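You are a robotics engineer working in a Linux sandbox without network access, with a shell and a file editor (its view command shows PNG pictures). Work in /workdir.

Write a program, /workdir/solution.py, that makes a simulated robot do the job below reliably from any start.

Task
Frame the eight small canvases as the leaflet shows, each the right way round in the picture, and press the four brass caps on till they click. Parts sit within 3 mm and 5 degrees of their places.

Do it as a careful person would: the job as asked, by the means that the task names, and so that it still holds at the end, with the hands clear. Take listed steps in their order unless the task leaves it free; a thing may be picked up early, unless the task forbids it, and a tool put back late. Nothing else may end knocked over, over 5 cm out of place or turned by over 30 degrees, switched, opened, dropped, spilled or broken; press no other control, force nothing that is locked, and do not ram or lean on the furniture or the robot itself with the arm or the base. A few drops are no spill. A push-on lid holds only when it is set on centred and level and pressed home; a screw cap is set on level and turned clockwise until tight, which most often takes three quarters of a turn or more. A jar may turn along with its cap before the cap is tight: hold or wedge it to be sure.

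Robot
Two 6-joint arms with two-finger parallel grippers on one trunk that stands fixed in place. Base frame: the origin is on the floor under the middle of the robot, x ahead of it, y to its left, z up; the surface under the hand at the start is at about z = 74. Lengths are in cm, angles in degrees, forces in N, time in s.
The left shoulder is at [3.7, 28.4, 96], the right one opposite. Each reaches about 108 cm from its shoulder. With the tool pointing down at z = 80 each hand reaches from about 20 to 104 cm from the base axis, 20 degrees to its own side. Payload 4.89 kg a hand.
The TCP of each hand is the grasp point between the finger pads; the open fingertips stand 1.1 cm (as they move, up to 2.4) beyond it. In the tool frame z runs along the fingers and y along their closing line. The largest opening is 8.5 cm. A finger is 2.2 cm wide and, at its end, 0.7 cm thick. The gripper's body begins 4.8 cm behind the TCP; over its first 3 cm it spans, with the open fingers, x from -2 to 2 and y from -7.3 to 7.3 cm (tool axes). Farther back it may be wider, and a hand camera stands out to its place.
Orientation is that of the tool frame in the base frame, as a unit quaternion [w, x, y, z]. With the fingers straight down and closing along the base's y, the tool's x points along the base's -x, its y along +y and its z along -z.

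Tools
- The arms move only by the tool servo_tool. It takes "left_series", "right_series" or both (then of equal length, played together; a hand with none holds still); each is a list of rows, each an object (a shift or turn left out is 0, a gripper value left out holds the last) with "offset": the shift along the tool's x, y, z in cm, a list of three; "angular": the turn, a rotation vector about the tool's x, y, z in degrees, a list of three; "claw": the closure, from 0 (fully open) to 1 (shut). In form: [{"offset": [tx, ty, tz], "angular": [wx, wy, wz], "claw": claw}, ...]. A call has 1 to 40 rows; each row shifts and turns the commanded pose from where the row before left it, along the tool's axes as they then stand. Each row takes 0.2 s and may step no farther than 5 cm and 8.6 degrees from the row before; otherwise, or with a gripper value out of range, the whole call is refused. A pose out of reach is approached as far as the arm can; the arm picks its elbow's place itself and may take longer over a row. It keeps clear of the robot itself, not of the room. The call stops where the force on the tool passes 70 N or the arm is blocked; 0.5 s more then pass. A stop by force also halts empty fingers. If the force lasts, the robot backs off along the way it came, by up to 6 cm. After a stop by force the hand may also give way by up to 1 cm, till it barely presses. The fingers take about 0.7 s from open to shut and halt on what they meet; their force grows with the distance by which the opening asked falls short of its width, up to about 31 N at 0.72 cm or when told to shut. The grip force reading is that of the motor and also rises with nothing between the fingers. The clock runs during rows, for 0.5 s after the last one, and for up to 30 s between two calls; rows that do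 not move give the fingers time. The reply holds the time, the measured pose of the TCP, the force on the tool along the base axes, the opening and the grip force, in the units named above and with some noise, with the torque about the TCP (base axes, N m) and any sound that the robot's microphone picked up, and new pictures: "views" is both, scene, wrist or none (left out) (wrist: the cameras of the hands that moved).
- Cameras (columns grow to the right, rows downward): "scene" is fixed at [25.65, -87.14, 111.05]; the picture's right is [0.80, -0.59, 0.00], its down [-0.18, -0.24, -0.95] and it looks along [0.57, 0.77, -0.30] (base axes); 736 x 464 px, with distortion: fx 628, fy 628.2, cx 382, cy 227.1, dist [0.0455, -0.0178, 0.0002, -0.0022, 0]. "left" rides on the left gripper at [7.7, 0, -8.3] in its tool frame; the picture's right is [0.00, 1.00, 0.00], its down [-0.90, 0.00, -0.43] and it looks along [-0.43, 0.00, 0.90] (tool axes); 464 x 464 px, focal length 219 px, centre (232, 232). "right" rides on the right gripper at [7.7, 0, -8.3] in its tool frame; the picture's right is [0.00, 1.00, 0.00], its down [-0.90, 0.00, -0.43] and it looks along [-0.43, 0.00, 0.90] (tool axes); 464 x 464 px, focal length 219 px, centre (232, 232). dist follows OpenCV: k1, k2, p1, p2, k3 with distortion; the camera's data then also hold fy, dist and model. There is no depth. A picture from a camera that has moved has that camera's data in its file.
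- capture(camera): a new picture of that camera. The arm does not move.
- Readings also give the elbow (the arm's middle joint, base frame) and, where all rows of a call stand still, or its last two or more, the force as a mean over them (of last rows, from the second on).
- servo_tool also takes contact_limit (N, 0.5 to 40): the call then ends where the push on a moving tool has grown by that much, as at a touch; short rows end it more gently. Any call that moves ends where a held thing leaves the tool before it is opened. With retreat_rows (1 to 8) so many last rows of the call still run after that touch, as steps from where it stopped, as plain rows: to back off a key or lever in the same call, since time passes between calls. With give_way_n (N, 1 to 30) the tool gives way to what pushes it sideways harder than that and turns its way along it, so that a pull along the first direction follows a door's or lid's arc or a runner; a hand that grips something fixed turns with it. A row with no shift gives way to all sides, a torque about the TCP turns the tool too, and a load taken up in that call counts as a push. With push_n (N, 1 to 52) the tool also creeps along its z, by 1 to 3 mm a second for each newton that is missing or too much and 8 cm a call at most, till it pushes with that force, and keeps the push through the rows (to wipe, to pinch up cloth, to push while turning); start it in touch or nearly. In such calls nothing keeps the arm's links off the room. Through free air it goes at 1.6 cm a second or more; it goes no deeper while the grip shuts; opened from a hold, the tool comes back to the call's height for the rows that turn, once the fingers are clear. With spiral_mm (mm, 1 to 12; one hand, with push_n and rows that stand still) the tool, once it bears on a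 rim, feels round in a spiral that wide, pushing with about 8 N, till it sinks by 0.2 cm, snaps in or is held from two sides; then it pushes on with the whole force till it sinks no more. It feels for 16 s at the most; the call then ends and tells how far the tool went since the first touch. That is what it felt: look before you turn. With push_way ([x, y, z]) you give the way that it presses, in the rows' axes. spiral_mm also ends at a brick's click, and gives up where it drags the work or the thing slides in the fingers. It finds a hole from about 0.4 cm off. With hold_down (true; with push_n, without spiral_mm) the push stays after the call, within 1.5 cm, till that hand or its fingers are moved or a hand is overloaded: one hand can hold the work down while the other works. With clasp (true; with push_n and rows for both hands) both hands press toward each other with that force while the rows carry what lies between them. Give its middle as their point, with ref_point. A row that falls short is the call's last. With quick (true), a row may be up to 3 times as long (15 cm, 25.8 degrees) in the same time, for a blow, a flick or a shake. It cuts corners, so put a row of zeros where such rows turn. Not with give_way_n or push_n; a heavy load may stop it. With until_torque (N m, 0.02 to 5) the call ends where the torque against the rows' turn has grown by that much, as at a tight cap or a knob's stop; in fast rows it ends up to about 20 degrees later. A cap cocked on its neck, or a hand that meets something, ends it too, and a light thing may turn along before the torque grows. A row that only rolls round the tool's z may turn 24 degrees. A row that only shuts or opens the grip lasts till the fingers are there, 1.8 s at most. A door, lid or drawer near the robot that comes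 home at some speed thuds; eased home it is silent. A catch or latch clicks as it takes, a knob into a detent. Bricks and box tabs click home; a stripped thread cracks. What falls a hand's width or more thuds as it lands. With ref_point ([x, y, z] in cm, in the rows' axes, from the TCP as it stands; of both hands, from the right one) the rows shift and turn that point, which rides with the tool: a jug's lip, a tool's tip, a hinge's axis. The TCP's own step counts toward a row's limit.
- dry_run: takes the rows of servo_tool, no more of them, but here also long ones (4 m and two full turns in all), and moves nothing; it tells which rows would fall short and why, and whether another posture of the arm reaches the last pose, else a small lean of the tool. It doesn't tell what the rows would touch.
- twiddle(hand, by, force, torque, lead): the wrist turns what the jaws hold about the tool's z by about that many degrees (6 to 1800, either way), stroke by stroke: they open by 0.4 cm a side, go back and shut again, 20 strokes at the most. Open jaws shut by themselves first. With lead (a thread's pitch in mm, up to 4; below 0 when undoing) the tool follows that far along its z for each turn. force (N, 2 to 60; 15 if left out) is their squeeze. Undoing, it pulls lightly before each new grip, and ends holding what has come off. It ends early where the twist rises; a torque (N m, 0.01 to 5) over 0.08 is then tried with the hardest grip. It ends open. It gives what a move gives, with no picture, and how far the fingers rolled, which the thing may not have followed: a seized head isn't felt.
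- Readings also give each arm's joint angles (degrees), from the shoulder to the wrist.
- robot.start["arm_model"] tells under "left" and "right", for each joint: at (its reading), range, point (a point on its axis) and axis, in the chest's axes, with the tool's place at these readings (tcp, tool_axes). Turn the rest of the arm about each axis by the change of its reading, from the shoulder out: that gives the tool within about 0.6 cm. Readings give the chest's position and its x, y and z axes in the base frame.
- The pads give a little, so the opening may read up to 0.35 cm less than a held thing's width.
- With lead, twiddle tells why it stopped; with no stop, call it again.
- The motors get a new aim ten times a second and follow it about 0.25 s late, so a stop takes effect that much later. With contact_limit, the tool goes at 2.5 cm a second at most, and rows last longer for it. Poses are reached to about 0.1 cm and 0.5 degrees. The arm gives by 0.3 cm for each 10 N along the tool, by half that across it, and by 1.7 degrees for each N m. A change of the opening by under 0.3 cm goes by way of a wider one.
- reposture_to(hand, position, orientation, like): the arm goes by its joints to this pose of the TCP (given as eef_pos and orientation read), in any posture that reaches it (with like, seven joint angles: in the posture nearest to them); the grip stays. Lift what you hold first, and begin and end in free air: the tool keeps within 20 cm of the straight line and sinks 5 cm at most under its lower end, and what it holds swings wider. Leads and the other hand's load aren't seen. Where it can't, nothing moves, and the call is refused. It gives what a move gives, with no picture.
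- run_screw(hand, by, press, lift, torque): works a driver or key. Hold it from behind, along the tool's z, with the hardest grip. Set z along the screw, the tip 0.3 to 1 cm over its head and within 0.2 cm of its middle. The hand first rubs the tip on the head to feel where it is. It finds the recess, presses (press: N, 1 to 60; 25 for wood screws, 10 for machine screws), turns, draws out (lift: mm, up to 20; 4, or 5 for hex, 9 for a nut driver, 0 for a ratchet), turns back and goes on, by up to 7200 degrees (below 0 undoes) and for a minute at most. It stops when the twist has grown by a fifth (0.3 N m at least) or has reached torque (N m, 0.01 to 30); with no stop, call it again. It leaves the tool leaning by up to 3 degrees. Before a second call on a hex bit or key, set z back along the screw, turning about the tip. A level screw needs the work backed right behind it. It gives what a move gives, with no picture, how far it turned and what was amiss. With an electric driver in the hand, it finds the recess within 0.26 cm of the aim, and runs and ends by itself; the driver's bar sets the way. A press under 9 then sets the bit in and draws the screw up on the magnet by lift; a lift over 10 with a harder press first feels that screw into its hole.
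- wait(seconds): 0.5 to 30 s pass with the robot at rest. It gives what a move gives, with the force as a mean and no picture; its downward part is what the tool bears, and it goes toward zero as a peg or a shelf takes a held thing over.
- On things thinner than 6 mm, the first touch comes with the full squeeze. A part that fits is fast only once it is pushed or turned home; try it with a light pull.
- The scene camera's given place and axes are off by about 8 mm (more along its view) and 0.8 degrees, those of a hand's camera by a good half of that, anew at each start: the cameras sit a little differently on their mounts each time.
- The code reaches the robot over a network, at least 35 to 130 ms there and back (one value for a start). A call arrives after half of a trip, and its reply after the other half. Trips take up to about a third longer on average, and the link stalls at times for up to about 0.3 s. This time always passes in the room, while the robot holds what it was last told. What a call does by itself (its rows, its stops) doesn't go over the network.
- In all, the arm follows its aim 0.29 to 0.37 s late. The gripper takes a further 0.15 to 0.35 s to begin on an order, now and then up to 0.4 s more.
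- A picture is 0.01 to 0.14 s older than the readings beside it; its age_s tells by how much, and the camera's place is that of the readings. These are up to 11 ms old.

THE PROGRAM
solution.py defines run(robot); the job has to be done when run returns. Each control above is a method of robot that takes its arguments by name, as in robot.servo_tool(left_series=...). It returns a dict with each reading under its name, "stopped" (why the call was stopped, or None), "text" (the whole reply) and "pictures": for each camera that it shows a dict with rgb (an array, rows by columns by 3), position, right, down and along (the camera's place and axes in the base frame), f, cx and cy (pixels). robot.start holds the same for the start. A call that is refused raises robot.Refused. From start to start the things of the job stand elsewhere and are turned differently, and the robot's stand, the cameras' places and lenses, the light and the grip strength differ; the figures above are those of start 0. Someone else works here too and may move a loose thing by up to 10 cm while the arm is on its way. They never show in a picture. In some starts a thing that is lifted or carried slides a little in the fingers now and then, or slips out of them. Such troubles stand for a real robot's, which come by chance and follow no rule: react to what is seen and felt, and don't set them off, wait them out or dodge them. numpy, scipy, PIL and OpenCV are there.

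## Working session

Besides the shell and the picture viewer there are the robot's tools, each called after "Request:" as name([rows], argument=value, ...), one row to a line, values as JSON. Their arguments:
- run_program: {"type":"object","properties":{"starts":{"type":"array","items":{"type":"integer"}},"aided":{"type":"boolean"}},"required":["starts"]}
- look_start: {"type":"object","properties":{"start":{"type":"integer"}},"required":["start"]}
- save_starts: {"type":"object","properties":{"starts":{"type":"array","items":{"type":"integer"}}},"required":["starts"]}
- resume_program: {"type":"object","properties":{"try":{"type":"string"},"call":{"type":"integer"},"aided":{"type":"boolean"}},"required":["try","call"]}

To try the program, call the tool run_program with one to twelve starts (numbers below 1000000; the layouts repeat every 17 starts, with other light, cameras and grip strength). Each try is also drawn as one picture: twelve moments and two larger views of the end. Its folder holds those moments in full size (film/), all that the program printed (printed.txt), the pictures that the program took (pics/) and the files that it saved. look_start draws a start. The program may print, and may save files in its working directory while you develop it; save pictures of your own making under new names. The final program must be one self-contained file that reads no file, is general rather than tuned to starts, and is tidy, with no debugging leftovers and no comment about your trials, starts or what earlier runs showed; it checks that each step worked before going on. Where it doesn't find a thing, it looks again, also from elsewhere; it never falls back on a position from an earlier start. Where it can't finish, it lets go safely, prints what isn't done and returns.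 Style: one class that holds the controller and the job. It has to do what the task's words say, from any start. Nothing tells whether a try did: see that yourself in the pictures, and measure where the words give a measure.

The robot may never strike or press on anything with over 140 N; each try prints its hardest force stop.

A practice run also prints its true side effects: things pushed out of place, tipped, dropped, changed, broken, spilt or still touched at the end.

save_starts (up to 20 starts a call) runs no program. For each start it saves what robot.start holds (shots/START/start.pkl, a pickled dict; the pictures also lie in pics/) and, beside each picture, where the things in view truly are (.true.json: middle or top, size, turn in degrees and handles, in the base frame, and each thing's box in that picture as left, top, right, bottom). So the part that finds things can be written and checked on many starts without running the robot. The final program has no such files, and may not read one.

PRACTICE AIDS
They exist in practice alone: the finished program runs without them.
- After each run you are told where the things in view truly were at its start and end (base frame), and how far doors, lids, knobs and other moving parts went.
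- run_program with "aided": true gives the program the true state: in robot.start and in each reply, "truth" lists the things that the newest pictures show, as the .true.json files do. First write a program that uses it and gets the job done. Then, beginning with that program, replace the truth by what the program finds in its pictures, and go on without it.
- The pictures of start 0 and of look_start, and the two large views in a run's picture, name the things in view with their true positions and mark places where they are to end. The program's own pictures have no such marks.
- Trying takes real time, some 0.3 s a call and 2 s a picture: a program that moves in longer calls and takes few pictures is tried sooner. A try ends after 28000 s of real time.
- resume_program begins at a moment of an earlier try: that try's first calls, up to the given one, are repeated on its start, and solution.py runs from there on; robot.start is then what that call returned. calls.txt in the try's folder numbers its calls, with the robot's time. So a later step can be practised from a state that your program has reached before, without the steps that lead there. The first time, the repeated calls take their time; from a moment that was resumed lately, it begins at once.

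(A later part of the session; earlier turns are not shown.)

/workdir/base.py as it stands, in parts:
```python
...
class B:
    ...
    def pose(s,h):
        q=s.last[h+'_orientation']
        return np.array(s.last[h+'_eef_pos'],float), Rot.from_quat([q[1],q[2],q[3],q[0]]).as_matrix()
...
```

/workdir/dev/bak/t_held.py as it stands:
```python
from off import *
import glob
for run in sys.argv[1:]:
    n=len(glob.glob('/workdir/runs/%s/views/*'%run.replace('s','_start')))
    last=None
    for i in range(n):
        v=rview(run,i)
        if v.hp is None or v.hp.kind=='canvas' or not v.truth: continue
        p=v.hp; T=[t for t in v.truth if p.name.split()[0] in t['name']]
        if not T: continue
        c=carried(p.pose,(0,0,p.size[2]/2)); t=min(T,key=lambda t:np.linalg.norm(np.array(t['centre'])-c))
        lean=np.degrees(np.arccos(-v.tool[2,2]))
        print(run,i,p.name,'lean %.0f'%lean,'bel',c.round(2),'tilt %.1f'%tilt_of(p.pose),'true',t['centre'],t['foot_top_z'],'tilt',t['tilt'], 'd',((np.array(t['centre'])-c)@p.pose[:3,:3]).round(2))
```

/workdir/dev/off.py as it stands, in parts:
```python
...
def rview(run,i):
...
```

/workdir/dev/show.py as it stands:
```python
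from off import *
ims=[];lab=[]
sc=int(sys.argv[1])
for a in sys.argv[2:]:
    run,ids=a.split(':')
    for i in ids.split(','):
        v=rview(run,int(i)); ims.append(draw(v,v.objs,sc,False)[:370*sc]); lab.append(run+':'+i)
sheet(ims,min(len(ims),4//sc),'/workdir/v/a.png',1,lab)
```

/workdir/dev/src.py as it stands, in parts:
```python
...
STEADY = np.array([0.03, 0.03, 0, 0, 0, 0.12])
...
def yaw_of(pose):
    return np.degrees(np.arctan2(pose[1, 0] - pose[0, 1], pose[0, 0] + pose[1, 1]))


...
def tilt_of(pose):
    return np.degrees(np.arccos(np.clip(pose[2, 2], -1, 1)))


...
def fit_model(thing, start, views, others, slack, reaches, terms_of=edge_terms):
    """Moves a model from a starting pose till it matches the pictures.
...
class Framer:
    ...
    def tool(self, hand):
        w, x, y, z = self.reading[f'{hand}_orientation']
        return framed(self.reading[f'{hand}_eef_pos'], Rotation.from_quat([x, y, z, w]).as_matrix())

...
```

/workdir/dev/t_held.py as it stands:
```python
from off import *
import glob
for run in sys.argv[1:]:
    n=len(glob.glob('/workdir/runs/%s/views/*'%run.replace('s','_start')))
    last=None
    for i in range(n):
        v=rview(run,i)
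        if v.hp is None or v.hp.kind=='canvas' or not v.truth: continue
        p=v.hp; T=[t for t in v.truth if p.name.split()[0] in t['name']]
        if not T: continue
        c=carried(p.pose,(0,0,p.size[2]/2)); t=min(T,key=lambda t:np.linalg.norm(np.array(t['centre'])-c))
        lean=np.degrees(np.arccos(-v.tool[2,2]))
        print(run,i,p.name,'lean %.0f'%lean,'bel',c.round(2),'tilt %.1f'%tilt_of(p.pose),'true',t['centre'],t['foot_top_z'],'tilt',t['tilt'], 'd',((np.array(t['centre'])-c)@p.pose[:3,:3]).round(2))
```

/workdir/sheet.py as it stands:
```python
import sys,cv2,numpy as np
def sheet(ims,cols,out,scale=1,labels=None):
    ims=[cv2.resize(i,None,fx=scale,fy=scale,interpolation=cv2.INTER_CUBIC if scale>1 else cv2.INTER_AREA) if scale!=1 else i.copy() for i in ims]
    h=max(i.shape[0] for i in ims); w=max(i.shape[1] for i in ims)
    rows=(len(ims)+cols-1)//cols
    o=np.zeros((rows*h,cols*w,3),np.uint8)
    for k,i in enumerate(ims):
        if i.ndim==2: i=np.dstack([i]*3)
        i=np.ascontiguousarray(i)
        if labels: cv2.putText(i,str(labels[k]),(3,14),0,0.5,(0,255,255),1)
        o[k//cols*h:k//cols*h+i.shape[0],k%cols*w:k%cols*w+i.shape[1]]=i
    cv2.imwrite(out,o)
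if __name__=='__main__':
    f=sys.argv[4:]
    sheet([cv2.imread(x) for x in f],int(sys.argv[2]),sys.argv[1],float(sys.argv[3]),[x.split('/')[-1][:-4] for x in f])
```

```bash
cd /workdir; awk '/#233/,/#250/' runs/016_start7/log.txt | cut -c1-260; echo; awk '/#122 /,/#126/' runs/016_start2/log.txt | cut -c1-200 | head -20
```

```text
 467 #233 released short rail (65.22 2.71 75.11 y-92.06 t0.0) TRUE [65.2, 2.7] z75.1 y88.0 t0 board (79.74 2.21 74.00 y-2.11 t0.0)
 467 #233 ===== short rail
 467 #233 station (79.74 2.21 74.00 y-2.08 t0.0) -> (79.74 -7.79 74.00 y1.92 t0.0)
 472 #235     fit  board v76 sup 0.60 n 36 d [0 .07 0 0 0 -.03]
 472 #235     fit  board v76 sup 0.86 n 34 d [-.16 .08 0 0 0 -.11]
 474 #236   servo c5 left 0.43 err [-.07 -.10 -.43 -.16 0 -.17] F [.40 .50 1.00] T [.05 .02 .01] gap 5.6 TOUCH
 477 #238     fit  board v77 sup 1.00 n 164 d [.13 -.03 0 0 0 .08]
 477 #238 station (79.69 2.21 74.00 y-2.06 t0.0) -> (79.69 -7.79 74.00 y1.94 t0.0)
 481 #240     fit  board v79 sup 0.78 n 30 d [.02 .03 0 0 0 -.03]
 483 #241   servo c5 left 0.42 err [-.14 .03 -.42 -.08 .08 -.03] F [-.20 -.50 .70] T [.03 .07 .04] gap 5.6 TOUCH
 486 #243 station (79.71 2.20 74.00 y-2.06 t0.0) -> (79.71 -6.80 74.00 y-2.06 t0.0)
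 490 #245     fit  board v82 sup 0.57 n 31 d [.02 .05 0 0 0 0]
 490 #245     fit  board v82 sup 0.61 n 32 d [.05 .07 0 0 0 .19]
 492 #246   servo c5 left 0.41 err [.02 -.05 -.41 .08 .08 .30] F [-1.20 .30 1.00] T [0 0 0] gap 5.6 TOUCH
 495 #248 TROUBLE RuntimeError('its place is out of reach')
 495 #248 ===== short rail
 495 #248 SEARCH short rail (80.30 -23.61 74.00 y1.68 t0.0) TRUE [80.3, -23.6] z74.0 y2.0 t0
 502 #251     fit  short rail v85 sup 0.99 n 506 d [.02 -.02 .04 -.66 .13 -.01]
 502 #251 found short rail (80.32 -23.62 74.00 y1.67 t0.0) TRUE [80.3, -23.6] z74.0 y2.0 t0
 502 #251 station (79.69 2.22 74.00 y-2.02 t0.0) -> (79.69 -7.78 74.00 y1.98 t0.0)
 508 #253     fit  board v88 sup 0.67 n 30 d [.02 .03 0 0 0 -.03]
 508 #253     fit  board v88 sup 1.00 n 30 d [-.14 .04 0 0 0 .09]
 511 #254   servo c5 left 0.42 err [.04 -.04 -.42 0 -.16 .14] F [-.50 0 1.00] T [.01 .03 -.01] gap 5.59 TOUCH
 514 #256     fit  board v89 sup 1.00 n 165 d [.14 -.05 0 0 0 -.08]
 514 #256 station (79.70 2.20 74.00 y-2.07 t0.0) -> (79.70 -6.80 74.00 y-2.07 t0.0)
 518 #258     fit  board v91 sup 0.64 n 29 d [.02 .02 0 0 0 -.03]
 518 #258     fit  board v91 sup 1.00 n 29 d [-.13 .04 0 0 0 .15]
 520 #259   servo c5 left 0.44 err [.01 -.03 -.44 0 -.16 .01] F [-.60 .60 .80] T [0 .05 -.02] gap 5.59 TOUCH
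 522 #261     fit  board v92 sup 1.00 n 165 d [.13 -.03 0 0 0 -.08]
 522 #261 station (79.69 2.21 74.00 y-2.04 t0.0) -> (79.69 -7.79 74.00 y1.96 t0.0)
 526 #263     fit  board v94 sup 0.53 n 33 d [0 .01 0 0 0 .09]
 526 #263     fit  board v94 sup 0.98 n 32 d [-.14 0 0 0 0 -.04]
 529 #264   servo c5 left 0.44 err [-.05 .01 -.44 .08 -.08 -.19] F [.30 0 1.70] T [0 .06 -.03] gap 5.59 TOUCH
 532 #266     fit  board v95 sup 1.00 n 164 d [.15 -.03 0 0 0 .06]
 532 #266 TROUBLE RuntimeError('its place is out of reach')
 532 #266 ===== short rail
 532 #266 SEARCH short rail (80.32 -23.62 74.00 y1.67 t0.0) TRUE [80.3, -23.6] z74.0 y2.0 t0
 539 #269     fit  short rail v97 sup 0.98 n 502 d [.03 -.03 .07 -.78 .23 .04]
 539 #269 found short rail (80.35 -23.65 74.00 y1.71 t0.0) TRUE [80.3, -23.6] z74.0 y2.0 t0
 539 #269 station (79.70 2.21 74.00 y-2.10 t0.0) -> (79.70 -6.79 74.00 y-2.10 t0.0)
 545 #271     fit  board v100 sup 0.84 n 29 d [.02 .01 0 0 0 -.04]
 547 #272   servo c5 left 0.42 err [0 -.11 -.42 0 -.16 -.16] F [-.30 .70 .10] T [.01 -.04 .03] gap 5.59 TOUCH
 550 #274 station (79.70 2.20 74.00 y-2.06 t0.0) -> (79.70 -6.80 74.00 y-2.06 t0.0)
 554 #276     fit  board v103 sup 0.68 n 28 d [.01 .05 0 0 0 -.03]
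 554 #276     fit  board v103 sup 0.73 n 27 d [-.11 .08 0 0 0 .19]
 556 #277   servo c5 left 0.43 err [-.01 .09 -.43 -.09 -.24 .12] F [.50 .60 -.10] T [.03 .07 .01] gap 5.59 TOUCH
 559 #279     fit  board v104 sup 1.00 n 165 d [.11 -.05 0 0 0 -.19]
 559 #279 station (79.69 2.22 74.00 y-2.04 t0.0) -> (79.69 -7.78 74.00 y1.96 t0.0)
 563 #281     fit  board v106 sup 0.73 n 30 d [.03 .01 0 0 0 -.03]
 565 #282   servo c5 left 0.42 err [-.19 -.02 -.42 .17 .16 -.17] F [0 -.50 1.30] T [.02 .03 .03] gap 5.59 TOUCH
 568 #284 TROUBLE RuntimeError('its place is out of reach')
 568 #284 ===== short rail
 568 #284 SEARCH short rail (80.35 -23.65 74.00 y1.71 t0.0) TRUE [80.3, -23.6] z74.0 y2.0 t0
 575 #287     fit  short rail v109 sup 1.00 n 505 d [-.02 .02 .03 -1.04 .08 0]
 575 #287 found short rail (80.33 -23.63 74.00 y1.70 t0.0) TRUE [80.3, -23.6] z74.0 y2.0 t0
 575 #287 station (79.71 2.22 74.00 y-2.07 t0.0) -> (79.71 -7.78 74.00 y1.93 t0.0)
 583 #290   servo c5 left 0.43 err [-.07 .13 -.43 -.41 -.40 -.11] F [-.70 -.20 .90] T [-.01 .05 -.01] gap 5.6 TOUCH
 586 #292 station (79.70 2.22 74.00 y-2.04 t0.0) -> (79.70 -7.78 74.00 y1.96 t0.0)
 590 #294     fit  board v115 sup 0.60 n 30 d [0 .03 0 0 0 .03]
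 590 #294     fit  board v115 sup 0.92 n 30 d [-.13 .03 0 0 0 -.09]
 592 #295   servo c5 left 0.41 err [.01 .07 -.41 .09 .24 -.21] F [0 0 1.50] T [0 .03 0] gap 5.6 TOUCH
 595 #297     fit  board v116 sup 1.00 n 165 d [.15 -.01 0 0 0 .09]
 595 #297 station (79.71 2.22 74.00 y-2.09 t0.0) -> (79.71 -7.78 74.00 y1.91 t0.0)
 599 #299     fit  board v118 sup 0.67 n 31 d [.02 .03 0 0 0 -.01]
 599 #299     fit  board v118 sup 0.84 n 30 d [-.15 .04 0 0 0 .21]
 601 #300   servo c5 left 0.46 err [-.08 .11 -.46 -.16 -.16 .43] F [.70 -.50 .60] T [.02 .03 .02] gap 5.6 TOUCH
 604 #302     fit  board v119 sup 1.00 n 162 d [.15 -.06 0 0 0 -.14]
 604 #302 TROUBLE RuntimeError('its place is out of reach')
 604 #302 ===== short rail
 604 #302 SEARCH short rail (80.33 -23.63 74.00 y1.70 t0.0) TRUE [80.3, -23.6] z74.0 y2.0 t0
 611 #305     fit  short rail v121 sup 0.98 n 504 d [0 0 .02 -.87 .09 -.02]
 611 #305 found short rail (80.32 -23.63 74.00 y1.69 t0.0) TRUE [80.3, -23.6] z74.0 y2.0 t0
 611 #305 station (79.72 2.20 74.00 y-2.00 t0.0) -> (79.72 -6.80 74.00 y-2.00 t0.0)
 618 #307     fit  board v124 sup 0.82 n 28 d [.03 .04 0 0 0 -.04]
 620 #308   servo c5 left 0.40 err [-.12 0 -.40 -.16 0 -.11] F [.20 .10 .50] T [0 .04 -.03] gap 5.61 TOUCH
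 622 #310 station (79.71 2.23 74.00 y-2.04 t0.0) -> (79.71 -7.77 74.00 y1.96 t0.0)
 626 #312     fit  board v127 sup 0.68 n 29 d [.02 .05 0 0 0 -.06]
 626 #312     fit  board v127 sup 0.91 n 27 d [-.14 .07 0 0 0 .04]
 628 #313   servo c5 left 0.41 err [.06 -.11 -.41 -.16 0 -.07] F [-.70 -.10 .10] T [-.02 .06 -.03] gap 5.61 TOUCH
 631 #315     fit  board v128 sup 1.00 n 163 d [.11 -.04 0 0 0 -.09]
 631 #315 station (79.67 2.24 74.00 y-2.13 t0.0) -> (79.67 -7.76 74.00 y1.87 t0.0)
 635 #317     fit  board v130 sup 0.84 n 28 d [.03 .01 0 0 0 -.05]
 637 #318   servo c5 left 0.40 err [.15 .01 -.40 -.08 .08 -.15] F [.10 .10 .60] T [-.05 .07 .02] gap 5.61 TOUCH
 640 #320 TROUBLE RuntimeError('its place is out of reach')
 640 #320 ===== short rail
 640 #320 SEARCH short rail (80.32 -23.63 74.00 y1.69 t0.0) TRUE [80.3, -23.6] z74.0 y2.0 t0
 647 #323     fit  short rail v133 sup 1.00 n 497 d [.01 .01 .05 -.95 .15 .01]
 647 #323 found short rail (80.33 -23.62 74.00 y1.69 t0.0) TRUE [80.3, -23.6] z74.0 y2.0 t0
 647 #323 station (79.71 2.21 74.00 y-2.04 t0.0) -> (79.71 -7.79 74.00 y1.96 t0.0)
 654 #325     fit  board v136 sup 0.64 n 29 d [.02 0 0 0 0 .02]
 654 #325     fit  board v136 sup 0.76 n 29 d [-.14 .02 0 0 0 .32]
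 656 #326   servo c5 left 0.39 err [.06 -.11 -.39 -.32 .01 .17] F [.10 -.20 1.80] T [0 .02 -.02] gap 5.6 TOUCH
 658 #328     fit  board v137 sup 1.00 n 165 d [.14 -.04 0 0 0 -.20]
 658 #328 station (79.69 2.22 74.00 y-2.00 t0.0) -> (79.69 -7.78 74.00 y2.00 t0.0)
 662 #330     fit  board v139 sup 0.64 n 27 d [0 .03 0 0 0 0]
 662 #330     fit  board v139 sup 0.91 n 28 d [-.11 .03 0 0 0 -.03]
 664 #331   servo c5 left 0.42 err [.06 -.13 -.42 .16 -.17 -.17] F [1.30 -1.20 1.50] T [.02 .04 -.02] gap 5.6 TOUCH
 667 #333     fit  board v140 sup 1.00 n 164 d [.13 -.01 0 0 0 .05]
 667 #333 station (79.71 2.24 74.00 y-2.09 t0.0) -> (79.71 -7.76 74.00 y1.91 t0.0)
 671 #335     fit  board v142 sup 0.74 n 32 d [-.02 .03 0 0 0 .07]
 673 #336   servo c5 left 0.40 err [.07 .05 -.40 -.24 -.08 -.05] F [-1.10 .40 1.70] T [-.02 .05 .02] gap 5.6 TOUCH
 676 #338 TROUBLE RuntimeError('its place is out of reach')
 676 #338 ===== parking
 680 #339 END real 958s cpu 90s

 288 #122 released brown (80.82 -2.08 75.12 y-12.82 t0.0) TRUE [80.8, -2.1] z75.1 y-13.0 t0 board (78.65 2.99 74.00 y-12.91 t0.0)
 288 #122 ===== green
 288 #122 TROUBLE RuntimeError('no grip reaches it')
 288 #122 ===== green
 288 #122 SEARCH green (113.36 39.28 74.00 y-87.81 t0.0) TRUE [68.8, 52.3] z74.0 y28.0 t0
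 296 #125     fit  green v48 sup 0.45 n 414 d [.13 -1.92 1.86 -.50 -13.5 -4.98]
 296 #125     fit  green v48 sup 0.51 n 414 d [.11 -1.26 1.83 -7.54 -10.4 -1.80]
 296 #125     fit  green v48 sup 0.47 n 414 d [-.22 -.12 .51 7.03 6.97 -6.09]
 296 #125 found green (115.12 38.21 74.51 y-16.10 t9.9) TRUE [68.8, 52.3] z74.0 y28.0 t0
 296 #125 TROUBLE RuntimeError('no grip reaches it')
 296 #125 ===== green
 296 #125 SEARCH green (115.12 38.21 74.51 y-16.10 t9.9) TRUE [68.8, 52.3] z74.0 y28.0 t0
 303 #128     fit  green v51 sup 0.48 n 414 d [-.38 .06 -.08 2.08 2.53 -.26]
 303 #128 found green (114.77 38.38 74.49 y-16.35 t13.2) TRUE [68.8, 52.3] z74.0 y28.0 t0
 303 #128 TROUBLE RuntimeError('no grip reaches it')
 303 #128 ===== green
 303 #128 SEARCH green (114.77 38.38 74.49 y-16.35 t13.2) TRUE [68.8, 52.3] z74.0 y28.0 t0
 309 #131     fit  green v54 sup 0.47 n 414 d [-.58 .09 .49 -5.69 4.24 -4.38]
 309 #131 found green (114.31 38.53 75.09 y-19.91 t14.7) TRUE [68.8, 52.3] z74.0 y28.0 t0
 309 #131 TROUBLE RuntimeError('no grip reaches it')
```

```bash
cd /workdir; awk '/#16[0-9] /,/#284/' runs/016_start6/log.txt | cut -c1-230 | head -120
```

```text
 355 #161   servo c4 left 0.04 err [-.04 -.05 -.03 .27 .12 -.29] F [.20 -.10 .60] T [-.01 -.01 -.02] gap 5.09
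 357 #162   servo c5 left 0.54 err [-.11 -.07 -.53 .05 -.11 -.27] F [-.50 -.40 .60] T [.02 .01 -.04] gap 5.09 TOUCH
 357 #162 let go (-9.53 -4.39 1.10 y0.27 t0.0)
 361 #165 released teal (71.95 6.72 75.10 y-88.51 t0.0) TRUE [71.9, 6.6] z75.1 y-89.0 t0 board (76.54 -2.72 74.00 y-88.78 t0.0)
 361 #165     fit  board v58 sup 1.00 n 142 d [.18 .02 0 0 0 .23]
 361 #165 ===== long rail
 361 #165 plan long rail (85.90 -27.96 74.00 y1.79 t0.0) right (0, 0, 0) place (0.00 -10.55 1.06 y0.00 t0.0) spot None 1.5s
 374 #171   servo  err [0 0 0 0 0 0] F [-.04 -.40 .18] T [-.05 .03 .01] gap 2.0
 380 #174     fit  long rail v61 sup 0.56 n 76 d [0 .01 0 0 0 .13]
 380 #174     fit  long rail v61 sup 0.84 n 73 d [.07 .04 .02 0 1.01 .19]
 380 #174   GAUGE [.07 .04 .02 0 1.01 .19] (62.47 -3.18 79.23 y92.01 t1.4) TRUE [62.5, -3.3] z79.1 y92.0 t0
 386 #180   rail False 3.50:0.13/1.0 3.35:0.30/1.9
 389 #182     fit  long rail v62 sup 0.77 n 74 d [-.01 -.01 -.04 0 .42 -.10]
 389 #182     fit  long rail v62 sup 0.79 n 73 d [0 .01 .05 0 .21 -.03]
 399 #192   rail False 3.54:0.08/-0.6 3.37:0.26/1.4
 402 #194     fit  long rail v63 sup 0.82 n 74 d [-.01 0 -.05 0 .56 -.01]
 407 #199   rail False 3.52:0.08/2.4 3.53:0.06/6.2
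 409 #201     fit  long rail v64 sup 0.92 n 75 d [-.01 0 -.03 0 .33 -.05]
 425 #215   servo c5 left 1.16 err [-.01 .02 -1.16 .19 .16 -.12] F [0 -.20 -1.60] T [-.04 -.02 -.05] gap 2.0 TOUCH
 425 #215   rail False 3.44:0.09/-1.6 3.23:0.15/-1.3 3.10:0.02/-0.8 3.03:0.02/1.8 2.80:0.12/0.0
 429 #217     fit  board v65 sup 1.00 n 52 d [.02 .09 0 0 0 .24]
 433 #221   rail False 3.52:0.15/1.2 3.45:0.26/2.5
 434 #222 TROUBLE RuntimeError('it would not go home')
 442 #225     fit  long rail v66 sup 1.00 n 75 d [-.02 -.05 .03 0 -.34 -.15]
 442 #225     fit  long rail v66 sup 1.00 n 74 d [-.04 -.05 -.05 0 -.32 -.13]
 445 #227   servo c2.5 left 0.83 err [-.04 -.01 -.83 0 -.02 -.38] F [-.10 -.80 .20] T [-.01 -.12 .02] gap 2.0 TOUCH
 445 #227 let go (24.28 6.66 0.24 y88.66 t0.0)
 449 #230 released long rail (84.01 -26.98 74.24 y0.38 t0.0) TRUE [83.9, -26.9] z74.0 y0.0 t0 board (76.62 -2.91 74.00 y-88.27 t0.0)
 449 #230 ===== long rail
 449 #230 plan long rail (80.29 -21.03 74.00 y178.05 t0.0) right (0, 0, 0) place (0.00 -10.55 1.06 y0.00 t0.0) spot None 1.7s
 452 #231     fit  long rail v68 sup 0.99 n 168 d [.03 -.08 0 0 0 .02]
 458 #235   servo  err [0 0 0 0 0 0] F [0 -.01 .12] T [.01 .04 0] gap 2.0
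 464 #238     fit  long rail v70 sup 0.75 n 77 d [-.01 .01 0 0 0 -.09]
 464 #238     fit  long rail v70 sup 0.83 n 74 d [-.10 -.03 .06 0 -1.13 .07]
 481 #252   servo c5 left 0.54 err [-.01 0 -.54 .08 -.12 -.15] F [.20 -.10 -.20] T [-.03 -.02 -.03] gap 2.0 TOUCH
 482 #253   rail True 3.41:0.10/-0.6 3.28:-0.00/-1.2 3.20:-0.00/-0.8 3.03:0.03/-1.3 2.86:0.02/-0.2
 482 #253 let go (0.01 -10.60 1.09 y-0.01 t0.0)
 486 #256 released long rail (66.02 -3.24 75.09 y-88.31 t0.0) TRUE [66.0, -3.3] z75.1 y92.0 t0 board (76.61 -2.91 74.00 y-88.30 t0.0)
 486 #256     fit  long rail v71 sup 0.80 n 154 d [.01 -.03 0 0 0 -.13]
 486 #256 ===== long rail
 486 #256 SEARCH long rail (84.00 -27.00 74.00 y0.00 t0.0) TRUE [83.9, -26.9] z74.0 y0.0 t0
 493 #259     fit  long rail v73 sup 1.00 n 398 d [-.07 .09 -.07 .31 .11 .37]
 493 #259 found long rail (83.93 -26.91 74.00 y0.37 t0.0) TRUE [83.9, -26.9] z74.0 y0.0 t0
 493 #259 plan long rail (83.93 -26.91 74.00 y0.37 t0.0) right (0, 0, 0) place (0.00 10.55 1.06 y0.00 t0.0) spot None 1.0s
 503 #264   servo  err [0 0 0 0 0 0] F [-.08 -.01 .39] T [-.03 .13 .02] gap 2.01
 509 #267     fit  long rail v77 sup 0.77 n 79 d [-.01 .01 0 0 0 -.04]
 509 #267     fit  long rail v77 sup 0.77 n 79 d [.01 .01 .03 0 .10 -.06]
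 521 #276   servo c5 left 0.54 err [.02 .04 -.54 -.08 -.03 .03] F [-1.60 -.80 1.50] T [-.11 .02 -.04] gap 2.01 TOUCH
 522 #277   rail True 3.54:0.09/-0.5 3.28:0.04/-1.2 3.15:0.02/-1.2 3.06:0.02/-0.6 2.89:0.03/-0.6
 522 #277 let go (0.05 10.65 1.10 y179.89 t0.1)
 526 #280 released long rail (87.23 -2.68 75.10 y91.58 t0.1) TRUE [87.2, -2.7] z75.1 y91.0 t0 board (76.58 -2.95 74.00 y-88.31 t0.0)
 526 #280     fit  board v78 sup 0.67 n 69 d [.03 .02 0 0 0 -.17]
 526 #280     fit  board v78 sup 0.96 n 67 d [.02 -.33 0 0 0 -.19]
 526 #280     fit  long rail v78 sup 0.62 n 153 d [-.02 -.36 0 0 0 .29]
 530 #281     fit  long rail v79 sup 0.81 n 158 d [-.02 -.45 0 0 0 .05]
 530 #281 TROUBLE RuntimeError('it is not in its place')
 530 #281 ===== long rail
 530 #281 SEARCH long rail (87.23 -2.68 75.10 y91.58 t0.1) TRUE [87.2, -2.7] z75.1 y91.0 t0
 535 #284     fit  long rail v81 sup 0.78 n 451 d [-.02 -.02 -.07 -.12 .18 -.07]
```

```bash
cd /workdir/dev; python3 show.py 2 016s7:75,76 016s6:61,78 && ls ../runs/016_start7/ | head -5
```

```text
calls.txt
film
film.png
log.txt
pics
```

View /workdir/v/a.png

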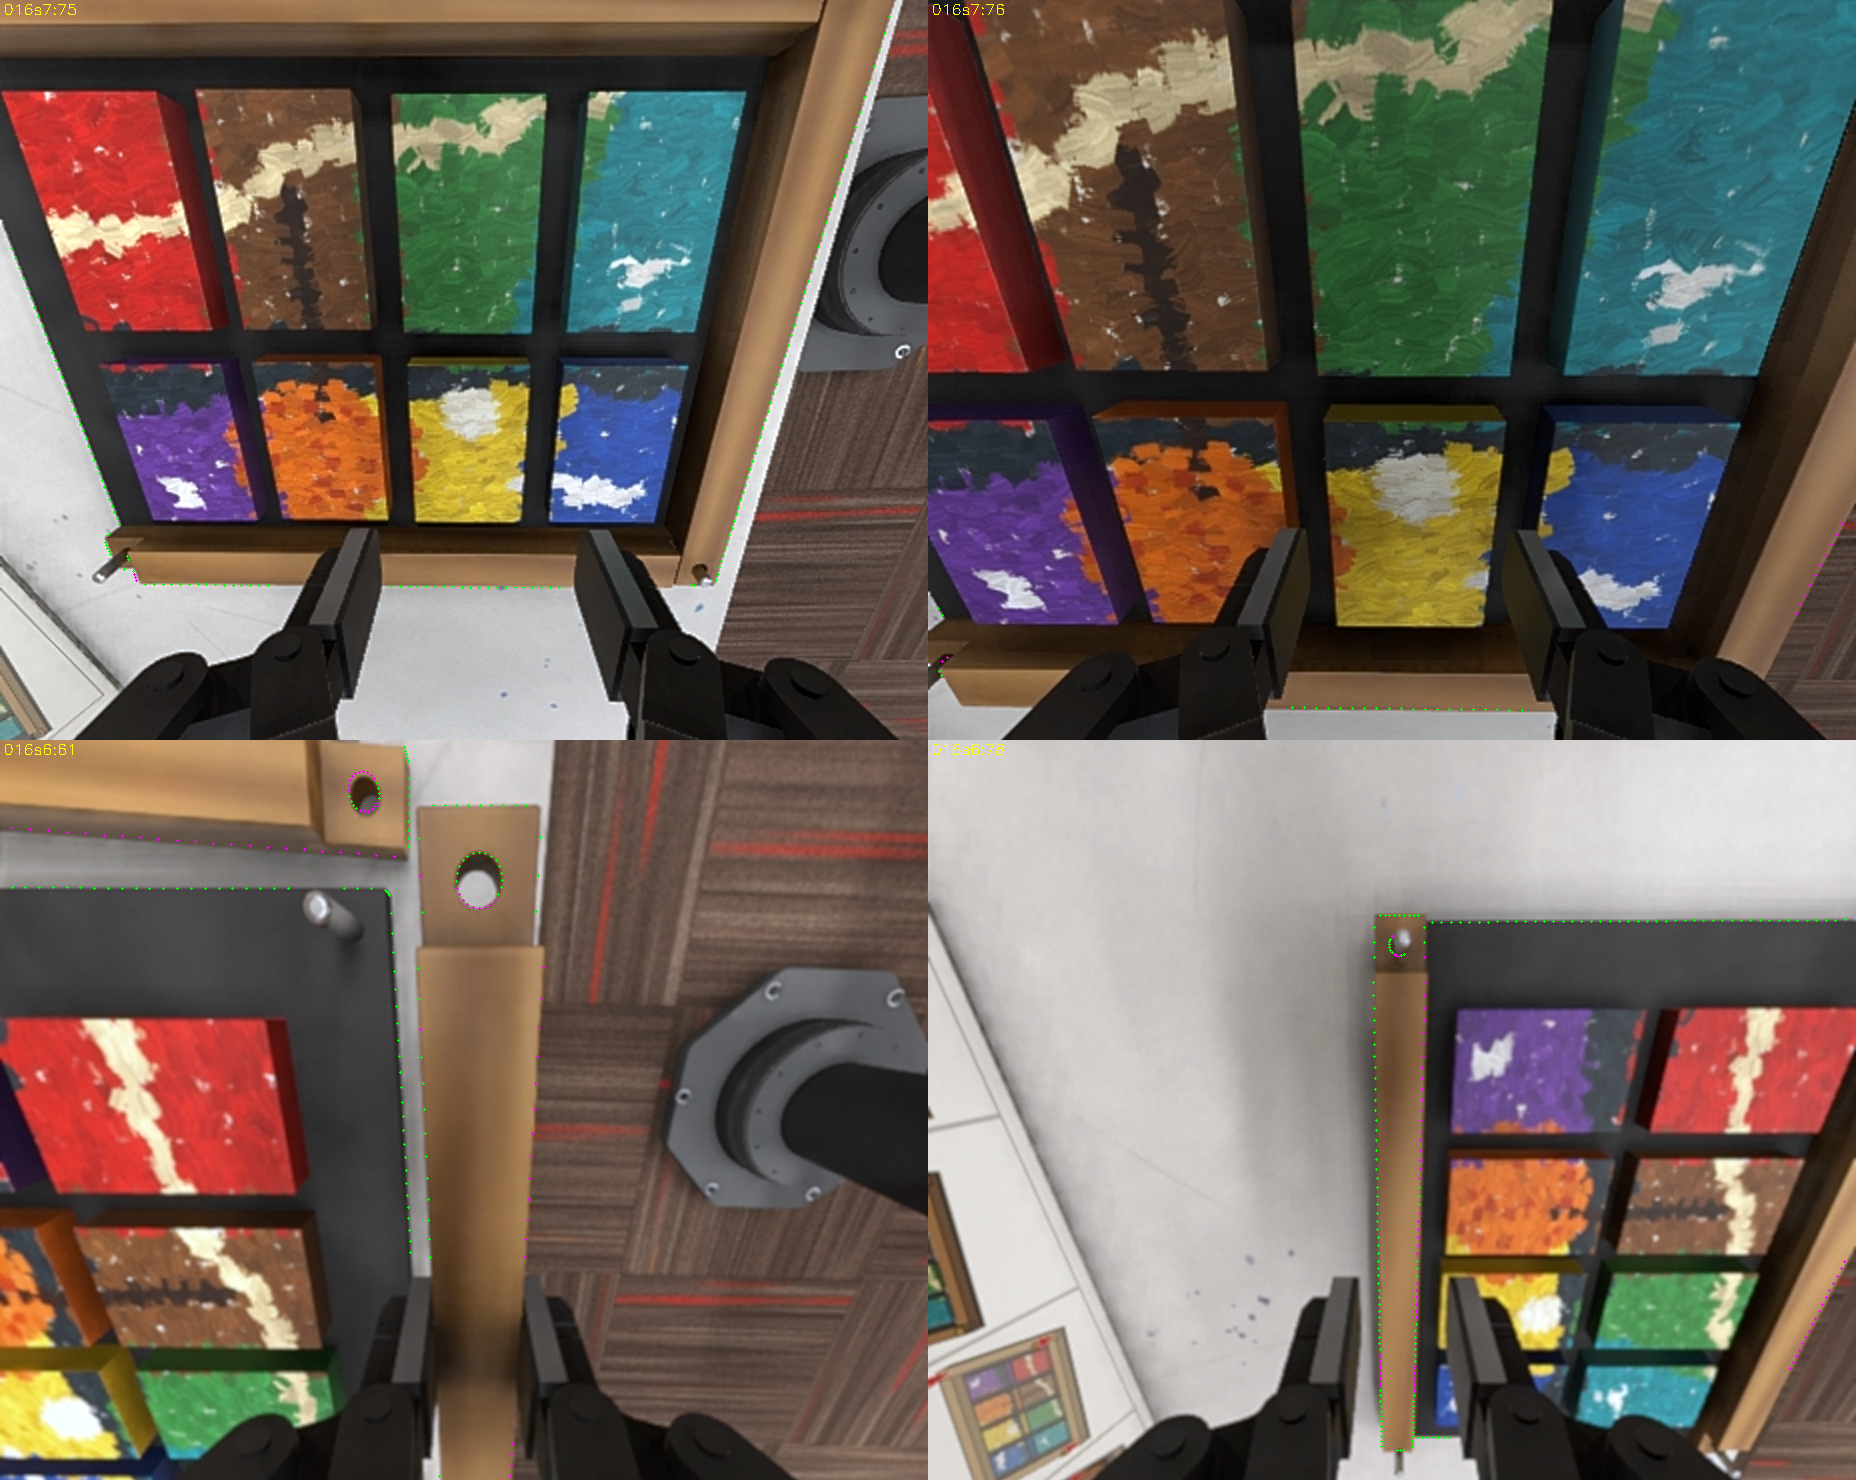

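```bash
cd /workdir/dev; cat > t_x.py <<'E'
from off import *
run=sys.argv[1]
def P(T): return '(%.2f %.2f %.2f y%.2f t%.1f)'%(*T[:3,3],yaw_of(T),tilt_of(T))
for i in map(int,sys.argv[2].split(',')):
    v=rview(run,i); b=v.objs[0]
    oth=[o for o in v.objs[1:] if np.linalg.norm(o.pose[:2,3]-v.tool[:2,3])<32]
    out=[]
    for sl,re in((2*STEADY,(5,4,3,2,2)),(8*STEADY,(6,4,3,2,2,2))):
        f=fit_model(b,b.pose,[v],oth,sl,re); out.append('%s s%.2f n%d %s'%(P(f.pose),f.support,f.seen,f.spread[[0,1,5]]))
    T=[t for t in v.truth or [] if 'board' in t['name']]
    print(i,v.hand[0],'held' if v.hp else '    ',P(b.pose),*out,T and (T[0]['centre'][:2],T[0]['yaw']))
E
python3 t_x.py 016s6 52,53,54,55,56,57,58,59,60,61,62,63,64,65,66,67,70,71,77,78,79; grep -E 'released|station' ../runs/016_start6/log.txt | sed 's/.*board//' | head -12
```

```text
52 l held (76.56 -2.51 74.00 y-89.24 t0.0) (76.55 -2.52 74.00 y-89.20 t0.0) s1.00 n124 [0.011 0.008 0.05 ] (76.55 -2.52 74.00 y-89.20 t0.0) s1.00 n124 [0.011 0.008 0.051] ([76.6, -2.5], 91.0)
53 l      (76.55 -2.52 74.00 y-89.20 t0.0) (76.58 -2.72 74.00 y-88.96 t0.0) s1.00 n229 [0.012 0.01  0.055] (76.59 -2.73 74.00 y-88.95 t0.0) s1.00 n229 [0.012 0.01  0.056] ([76.6, -2.7], 91.0)
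54 l      (76.58 -2.72 74.00 y-88.96 t0.0) (76.60 -2.75 74.00 y-89.05 t0.0) s1.00 n41 [0.023 0.031 0.154] (76.60 -2.75 74.00 y-89.02 t0.0) s1.00 n41 [0.035 0.051 0.261] ([76.6, -2.7], 91.0)
55 l      (76.58 -2.72 74.00 y-88.96 t0.0) (76.60 -2.78 74.00 y-89.14 t0.0) s1.00 n23 [0.027 0.04  0.157] (76.61 -2.79 74.00 y-89.10 t0.0) s1.00 n23 [0.064 0.104 0.413] ([76.6, -2.7], 91.0)
56 l held (76.58 -2.72 74.00 y-88.96 t0.0) (76.59 -2.71 74.00 y-88.89 t0.0) s1.00 n66 [0.017 0.012 0.08 ] (76.60 -2.71 74.00 y-88.87 t0.0) s1.00 n66 [0.018 0.013 0.085] ([76.6, -2.7], 91.0)
57 l held (76.59 -2.71 74.00 y-88.89 t0.0) (76.54 -2.72 74.00 y-88.78 t0.0) s1.00 n68 [0.017 0.012 0.077] (76.54 -2.72 74.00 y-88.78 t0.0) s1.00 n68 [0.018 0.013 0.081] ([76.5, -2.7], 91.0)
58 l      (76.54 -2.72 74.00 y-88.78 t0.0) (76.57 -2.89 74.00 y-88.55 t0.0) s1.00 n142 [0.016 0.012 0.07 ] (76.57 -2.91 74.00 y-88.54 t0.0) s1.00 n143 [0.016 0.012 0.072] ([76.5, -2.9], 91.0)
59 r      (76.57 -2.89 74.00 y-88.55 t0.0) (76.50 -2.80 74.00 y-88.54 t0.0) s0.93 n73 [0.017 0.031 0.144] (76.48 -2.80 74.00 y-88.50 t0.0) s0.95 n72 [0.019 0.038 0.187] ([76.5, -2.9], 91.0)
60 r      (76.57 -2.89 74.00 y-88.55 t0.0) (76.57 -2.82 74.00 y-88.41 t0.0) s1.00 n11 [0.034 0.06  0.211] (76.56 -2.76 74.00 y-88.65 t0.0) s1.00 n13 [0.059 0.24  0.461] ([76.5, -2.9], 91.0)
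61 r held (76.57 -2.89 74.00 y-88.55 t0.0) (76.55 -2.89 74.00 y-88.52 t0.0) s1.00 n53 [0.015 0.023 0.117] (76.54 -2.89 74.00 y-88.50 t0.0) s1.00 n53 [0.017 0.028 0.145] ([76.5, -2.9], 91.0)
62 r held (76.55 -2.89 74.00 y-88.52 t0.0) (76.56 -2.92 74.00 y-88.49 t0.0) s1.00 n52 [0.016 0.023 0.118] (76.56 -2.92 74.00 y-88.51 t0.0) s1.00 n52 [0.019 0.029 0.149] ([76.5, -2.9], 91.0)
63 r held (76.56 -2.92 74.00 y-88.49 t0.0) (76.54 -2.92 74.00 y-88.49 t0.0) s1.00 n55 [0.015 0.023 0.112] (76.54 -2.92 74.00 y-88.48 t0.0) s1.00 n55 [0.018 0.027 0.137] ([76.5, -2.9], 91.0)
64 r held (76.54 -2.92 74.00 y-88.49 t0.0) (76.53 -2.88 74.00 y-88.51 t0.0) s1.00 n52 [0.015 0.023 0.116] (76.53 -2.88 74.00 y-88.49 t0.0) s1.00 n52 [0.018 0.028 0.145] ([76.5, -2.9], 91.0)
65 r held (76.53 -2.88 74.00 y-88.51 t0.0) (76.62 -2.91 74.00 y-88.27 t0.0) s1.00 n52 [0.016 0.023 0.116] (76.63 -2.91 74.00 y-88.30 t0.0) s1.00 n52 [0.019 0.028 0.145] ([76.6, -2.9], 92.0)
66 r held (76.62 -2.91 74.00 y-88.27 t0.0) (76.62 -2.90 74.00 y-88.27 t0.0) s1.00 n1 [0.059 0.06  0.239] (76.61 -2.66 74.00 y-88.10 t0.0) s1.00 n3 [0.07  0.24  0.938] ([76.6, -2.9], 92.0)
67 r      (76.62 -2.91 74.00 y-88.27 t0.0) (76.57 -2.83 74.00 y-88.27 t0.0) s0.99 n102 [0.014 0.025 0.106] (76.55 -2.83 74.00 y-88.23 t0.0) s0.99 n102 [0.014 0.029 0.127] ([76.6, -2.9], 92.0)
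70 r held (76.62 -2.91 74.00 y-88.27 t0.0) (76.61 -2.91 74.00 y-88.30 t0.0) s1.00 n54 [0.014 0.023 0.114] (76.61 -2.91 74.00 y-88.30 t0.0) s1.00 n54 [0.017 0.027 0.14 ] ([76.6, -2.9], 92.0)
71 r      (76.61 -2.91 74.00 y-88.30 t0.0) (76.57 -2.92 74.00 y-88.21 t0.0) s1.00 n81 [0.01  0.021 0.098] (76.57 -2.92 74.00 y-88.20 t0.0) s1.00 n81 [0.01  0.022 0.107] ([76.6, -2.9], 92.0)
77 r held (76.57 -2.92 74.00 y-88.21 t0.0) (76.58 -2.95 74.00 y-88.31 t0.0) s1.00 n54 [0.015 0.021 0.108] (76.58 -2.94 74.00 y-88.33 t0.0) s1.00 n54 [0.017 0.024 0.126] ([76.6, -2.9], 92.0)
78 r      (76.58 -2.95 74.00 y-88.31 t0.0) (76.60 -2.97 74.00 y-88.48 t0.0) s0.67 n69 [0.01  0.052 0.107] (76.24 -2.98 74.00 y-88.50 t0.0) s0.96 n67 [0.011 0.05  0.118] ([76.6, -2.9], 91.0)
79 r      (76.24 -2.98 74.00 y-88.50 t0.0) (76.24 -2.97 74.00 y-88.47 t0.0) s1.00 n38 [0.025 0.06  0.19 ] (76.24 -2.98 74.00 y-88.44 t0.0) s1.00 n38 [0.043 0.24  0.352] ([76.6, -2.9], 91.0)
  69 #27 station (78.36 0.55 74.00 y-86.54 t0.0) -> (76.36 -2.45 74.00 y-90.54 t0.0)
 115 #34 station (76.52 -2.28 74.00 y-89.45 t0.0) -> (76.52 -2.28 74.00 y-89.45 t0.0)
 (76.57 -2.25 74.00 y-89.40 t0.0)
 (76.52 -2.26 74.00 y-89.37 t0.0)
 (76.58 -2.28 74.00 y-89.32 t0.0)
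 (76.56 -2.27 74.00 y-89.33 t0.0)
 (76.54 -2.34 74.00 y-89.48 t0.0)
 (76.60 -2.37 74.00 y-89.49 t0.0)
 (76.55 -2.52 74.00 y-89.20 t0.0)
 (76.54 -2.72 74.00 y-88.78 t0.0)
 (76.62 -2.91 74.00 y-88.27 t0.0)
 (76.61 -2.91 74.00 y-88.30 t0.0)
```

```bash
cd /workdir; awk '/#31[0-9] /,/#376/' runs/016_start2/log.txt | cut -c1-250 | head -90; python3 dev/t_held.py 016_start6 2>&1 | tail -12
```

```text
 643 #312   servo  err [0 0 0 0 0 0] F [-.12 -.07 .24] T [0 0 .03] gap 1.69
 649 #315     fit  cap v105 sup 1.00 n 15 d [-.06 0 .13 0 0 0]
 654 #318   servo c9 left -0.02 err [.07 .10 .01 .33 -.31 -.06] F [-.50 -2.80 .80] T [-.07 0 -.01] gap 1.69
 659 #319   servo c20 left 2.27 err [-.18 .06 -2.26 .18 -.64 -.05] F [-.40 -.80 .20] T [0 -.03 -.03] gap 1.69 heard: snap TOUCH
 659 #319 let go (14.42 -10.50 3.46 y0.03 t0.6)
 663 #322 released cap (90.50 -10.45 77.46 y-12.55 t0.6) TRUE [90.5, -10.5] z77.5 y102.0 t0 board (78.71 2.94 74.00 y-12.59 t0.0)
 663 #322 ===== cap
 663 #322 plan cap (107.07 -38.54 74.00 y-0.54 t0.0) right (0, -36, 0) place (14.45 10.55 3.39 y0.00 t0.0) spot None 0.4s
 676 #327   servo  err [0 0 0 0 0 0] F [.07 .12 -.04] T [0 .03 -.01] gap 1.68
 685 #330   servo left 0.04 err [-12.3 32.6 -8.94 99.5 .02 -138.5] F [.70 -.40 -.30] T [.01 .01 -.03] gap 1.68 right hand out of reach, approached as far as the arm can: row 1 (row 1: joint 3 at its end (1 is at the shoulder); short by 1.0 cm and 7.0
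 686 #331   servo left 0.73 err [-12.0 32.3 -9.56 100.2 0 -139.8] F [1.10 .80 .50] T [-.03 -.01 .01] gap 1.68 right hand out of reach, approached as far as the arm can: row 1 (row 1: joint 3 at its end (1 is at the shoulder); short by 1.3 cm and 6.0 
 686 #331     fit  cap v109 sup 1.00 n 20 d [0 -.01 -.16 0 0 0]
 686 #331     fit  board v109 sup 0.81 n 98 d [-.01 .10 0 0 0 -.33]
 688 #332   servo left 0.71 err [-11.9 32.2 -9.48 100.6 .09 -141.1] F [.70 -.10 .20] T [-.01 -.02 -.01] gap 1.68 right hand out of reach, approached as far as the arm can: row 1 (row 1: joint 3 at its end (1 is at the shoulder); short by 1.5 cm and 7
 688 #333   servo left 1.11 err [-11.7 32.1 -9.82 100.9 .13 -141.9] F [0 -.90 .50] T [0 -.02 .01] gap 1.68 right hand out of reach, approached as far as the arm can: row 1 (row 1: joint 3 at its end (1 is at the shoulder); short by 1.4 cm and 7.0 deg
 688 #334   servo left 1.11 err [-11.7 32.1 -9.82 100.9 .13 -141.9] F [0 -.90 .50] T [0 -.02 .01] gap 1.68 right hand out of reach, approached as far as the arm can: row 1 (row 1: joint 3 at its end (1 is at the shoulder); short by 1.4 cm and 7.0 deg
 688 #334 TROUBLE Refused('row 1 steps farther than a row can; nothing moved')
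 696 #337     fit  cap v110 sup 1.00 n 20 d [0 0 -.13 0 0 0]
 699 #339   servo c2.5 left 0.62 err [.48 -.17 -.42 .40 -.11 -.03] F [-.30 -.10 1.40] T [.05 0 .01] gap 1.68 TOUCH
 699 #339 let go (5.10 -26.59 0.02 y113.15 t0.1)
 704 #342 released cap (77.76 -24.02 74.02 y100.25 t0.1) TRUE [90.5, -10.5] z77.5 y102.0 t0 board (78.72 3.04 74.00 y-12.89 t0.0)
 704 #342 ===== cap
 704 #342 SEARCH cap (78.00 -24.00 74.00 y100.00 t0.0) TRUE [90.5, -10.5] z77.5 y102.0 t0
 712 #346     fit  cap v113 sup 1.00 n 100 d [.01 .26 -.02 0 0 0]
 712 #346 found cap (77.75 -24.03 74.00 y100.00 t0.0) TRUE [90.5, -10.5] z77.5 y102.0 t0
 712 #346 plan cap (77.75 -24.03 74.00 y100.00 t0.0) left (0, 18, 0) place (14.45 10.55 3.39 y0.00 t0.0) spot None 1.2s
 726 #352   servo  err [0 0 0 0 0 0] F [-.15 .33 -.20] T [.03 .01 .01] gap 1.68
 733 #355     fit  cap v117 sup 0.81 n 16 d [0 0 0 0 0 0]
 733 #355     fit  cap v117 sup 1.00 n 16 d [.11 .07 .14 0 0 0]
 733 #355   GAUGE [.11 .07 .14 0 0 0] (97.81 11.60 79.49 y136.99 t0.4) TRUE [90.5, -10.5] z77.5 y102.0 t0
 733 #355     fit  board v117 sup 0.59 n 52 d [0 -.09 0 0 0 -.08]
 733 #355     fit  board v117 sup 0.59 n 52 d [.01 -.12 0 0 0 .07]
 738 #358   servo c9 left 0.68 err [-.32 -.01 -.61 -.02 .32 -.15] F [.20 -.40 1.10] T [-.02 -.01 -.01] gap 1.68 TOUCH
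 740 #360     fit  board v118 sup 0.59 n 50 d [.03 -.01 0 0 0 .05]
 740 #360     fit  board v118 sup 0.76 n 50 d [.04 -.03 0 0 0 .17]
 746 #363   servo c9 left 0.68 err [-.40 .06 -.59 -.17 -.34 -.08] F [-1.40 .50 7.60] T [-.01 .04 .02] gap 1.68
 754 #364   servo c20 left 2.27 err [-1.22 .11 -1.99 -.16 -1.29 -.05] F [-.70 .30 2.60] T [-.01 -.01 .03] gap 1.67 TOUCH
 754 #364 let go (15.07 10.67 3.47 y150.10 t1.3)
 759 #367 released cap (95.77 9.98 77.47 y137.44 t1.3) TRUE [90.5, -10.5] z77.5 y102.0 t0 board (78.74 2.88 74.00 y-12.66 t0.0)
 760 #368   servo left 0.17 err [.11 0 -.21 0 0 0] F [.10 -.20 .30] T [.02 0 .01] gap 0.0
 767 #369   servo c22 left 1.44 err [-.65 0 -1.30 -.05 -.45 .01] F [-1.30 -.10 2.60] T [.01 .04 0] gap 0.0 TOUCH
 772 #372   servo left -0.10 err [0 .02 .11 .13 .34 -.15] F [0 .30 -.70] T [.02 .02 -.02] gap 0.0
 777 #373   servo c35 left 1.34 err [-.22 .02 -1.34 -.01 .11 -.11] F [-4.80 1.70 17.1] T [.07 .13 -.01] gap 0.0
 780 #375 TROUBLE RuntimeError('it did not click')
 780 #375 ===== cap
 780 #375 SEARCH cap (95.77 9.98 77.47 y137.44 t1.3) TRUE [90.5, -10.5] z77.5 y102.0 t0
 786 #378     fit  cap v123 sup 1.00 n 26 d [-.94 -.49 -2.77 0 0 0]
 786 #378     fit  cap v122 sup 0.54 n 31 d [-.28 -.25 -.18 0 0 0]
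 786 #378     fit  cap v122 sup 0.47 n 25 d [-.17 -.21 -.60 0 0 0]
 786 #378     fit  cap v122 sup 0.29 n 34 d [.15 .34 .30 0 0 0]
 786 #378     fit  cap v122 sup 0.23 n 68 d [.22 -.38 -.52 0 0 0]
 809 #389     fit  cap v129 sup 0.15 n 99 d [-.08 -.16 0 0 0 1.43]
 809 #389     fit  cap v129 sup 0.16 n 61 d [-.03 -.10 -1.18 0 0 0]
 809 #389     fit  cap v133 sup 0.00 n 0 d [0 0 0 0 0 0]
 809 #389     fit  cap v127 sup 0.45 n 72 d [-2.04 .14 .44 0 0 0]
 809 #389     fit  cap v127 sup 0.41 n 72 d [-1.15 .20 -.29 0 0 0]
 809 #389     fit  cap v129 sup 0.47 n 114 d [.22 -.48 -.47 0 0 0]
 809 #389     fit  cap v129 sup 0.36 n 117 d [.04 .09 -.06 0 0 0]
 809 #389     fit  cap v129 sup 0.72 n 109 d [.23 -.23 -.35 0 0 0]
 809 #389 found cap (75.48 11.02 76.65 y0.00 t0.0) TRUE [66.9, 16.5] z77.5 y111.0 t0
 809 #389 plan cap (75.48 11.02 76.65 y0.00 t0.0) left (0, 12, 0) place (14.45 10.55 3.39 y0.00 t0.0) spot None 4.4s
 824 #390   servo left 0.31 err [-.67 -.40 -.31 -.11 -.34 -.23] F [-.10 1.20 0] T [.01 .03 .01] gap 8.48
 827 #391     fit  cap v135 sup 0.42 n 36 d [.13 .13 0 0 0 1.05]
 827 #391 SEARCH cap (75.48 11.02 76.65 y0.00 t0.0) TRUE [66.9, 16.5] z77.5 y111.0 t0
 833 #394     fit  cap v137 sup 0.46 n 80 d [.14 .08 .04 0 0 0]
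 833 #394     fit  cap v136 sup 0.00 n 0 d [0 0 0 0 0 0]
 833 #394     fit  cap v136 sup 0.34 n 67 d [.25 -.03 -1.27 0 0 0]
 833 #394     fit  cap v136 sup 0.56 n 40 d [.21 -.02 -1.03 0 0 0]
 833 #394     fit  cap v137 sup 0.36 n 80 d [.13 -.11 -.17 0 0 0]
 833 #394     fit  cap v137 sup 0.38 n 90 d [-.33 -.02 -.44 0 0 0]
 833 #394     fit  cap v136 sup 0.40 n 44 d [-.36 -.04 -1.24 0 0 0]
 833 #394     fit  cap v137 sup 0.50 n 93 d [.07 -.40 1.18 0 0 0]
 847 #400   servo left 0.08 err [.24 -.52 -.08 .23 -.11 -.11] F [-.30 -.40 .20] T [.02 -.04 -.01] gap 8.52
 857 #405     fit  cap v143 sup 0.75 n 106 d [.02 .06 0 0 0 -2.54]
 857 #405 found cap (75.51 11.08 76.65 y-2.54 t0.0) TRUE [66.9, 16.5] z77.5 y111.0 t0
 857 #405 plan cap (75.51 11.08 76.65 y-2.54 t0.0) left (0, 12, 0) place (14.45 10.55 3.39 y0.00 t0.0) spot None 4.3s
 870 #407     fit  cap v149 sup 0.57 n 36 d [.08 .03 0 0 0 -.91]
 870 #407 SEARCH cap (75.51 11.08 76.65 y-2.54 t0.0) TRUE [66.9, 16.5] z77.5 y111.0 t0
 876 #410     fit  cap v151 sup 0.80 n 46 d [.15 .08 -.90 0 0 0]
 876 #410     fit  cap v150 sup 0.00 n 0 d [0 0 0 0 0 0]
 876 #410     fit  cap v150 sup 0.40 n 90 d [.23 -.07 -.50 0 0 0]
 876 #410     fit  cap v150 sup 0.58 n 94 d [.26 -.02 -.44 0 0 0]
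 876 #410     fit  cap v151 sup 0.45 n 84 d [-.16 .11 -.08 0 0 0]
 876 #410     fit  cap v151 sup 0.74 n 46 d [.11 -.16 -1.19 0 0 0]
 876 #410     fit  cap v151 sup 0.39 n 58 d [.32 -.46 -1.06 0 0 0]
 876 #410     fit  cap v150 sup 0.31 n 53 d [-.39 -.11 -.83 0 0 0]
 899 #421     fit  cap v157 sup 0.74 n 109 d [0 -.06 0 0 0 .27]
 899 #421 found cap (75.51 11.02 76.65 y-2.27 t0.0) TRUE [66.9, 16.5] z77.5 y111.0 t0
 899 #421 plan cap (75.51 11.02 76.65 y-2.27 t0.0) left (0, 12, 0) place (14.45 10.55 3.39 y0.00 t0.0) spot None 3.8s
 907 #422   servo left -0.58 err [.03 .03 .58 -.23 -.46 .34] F [-.70 -.40 -.30] T [-.02 0 -.02] gap 8.48
```

```bash
cd /workdir/dev; python3 show.py 2 016s2:117,118,119,121
```

```text
(no output)
```

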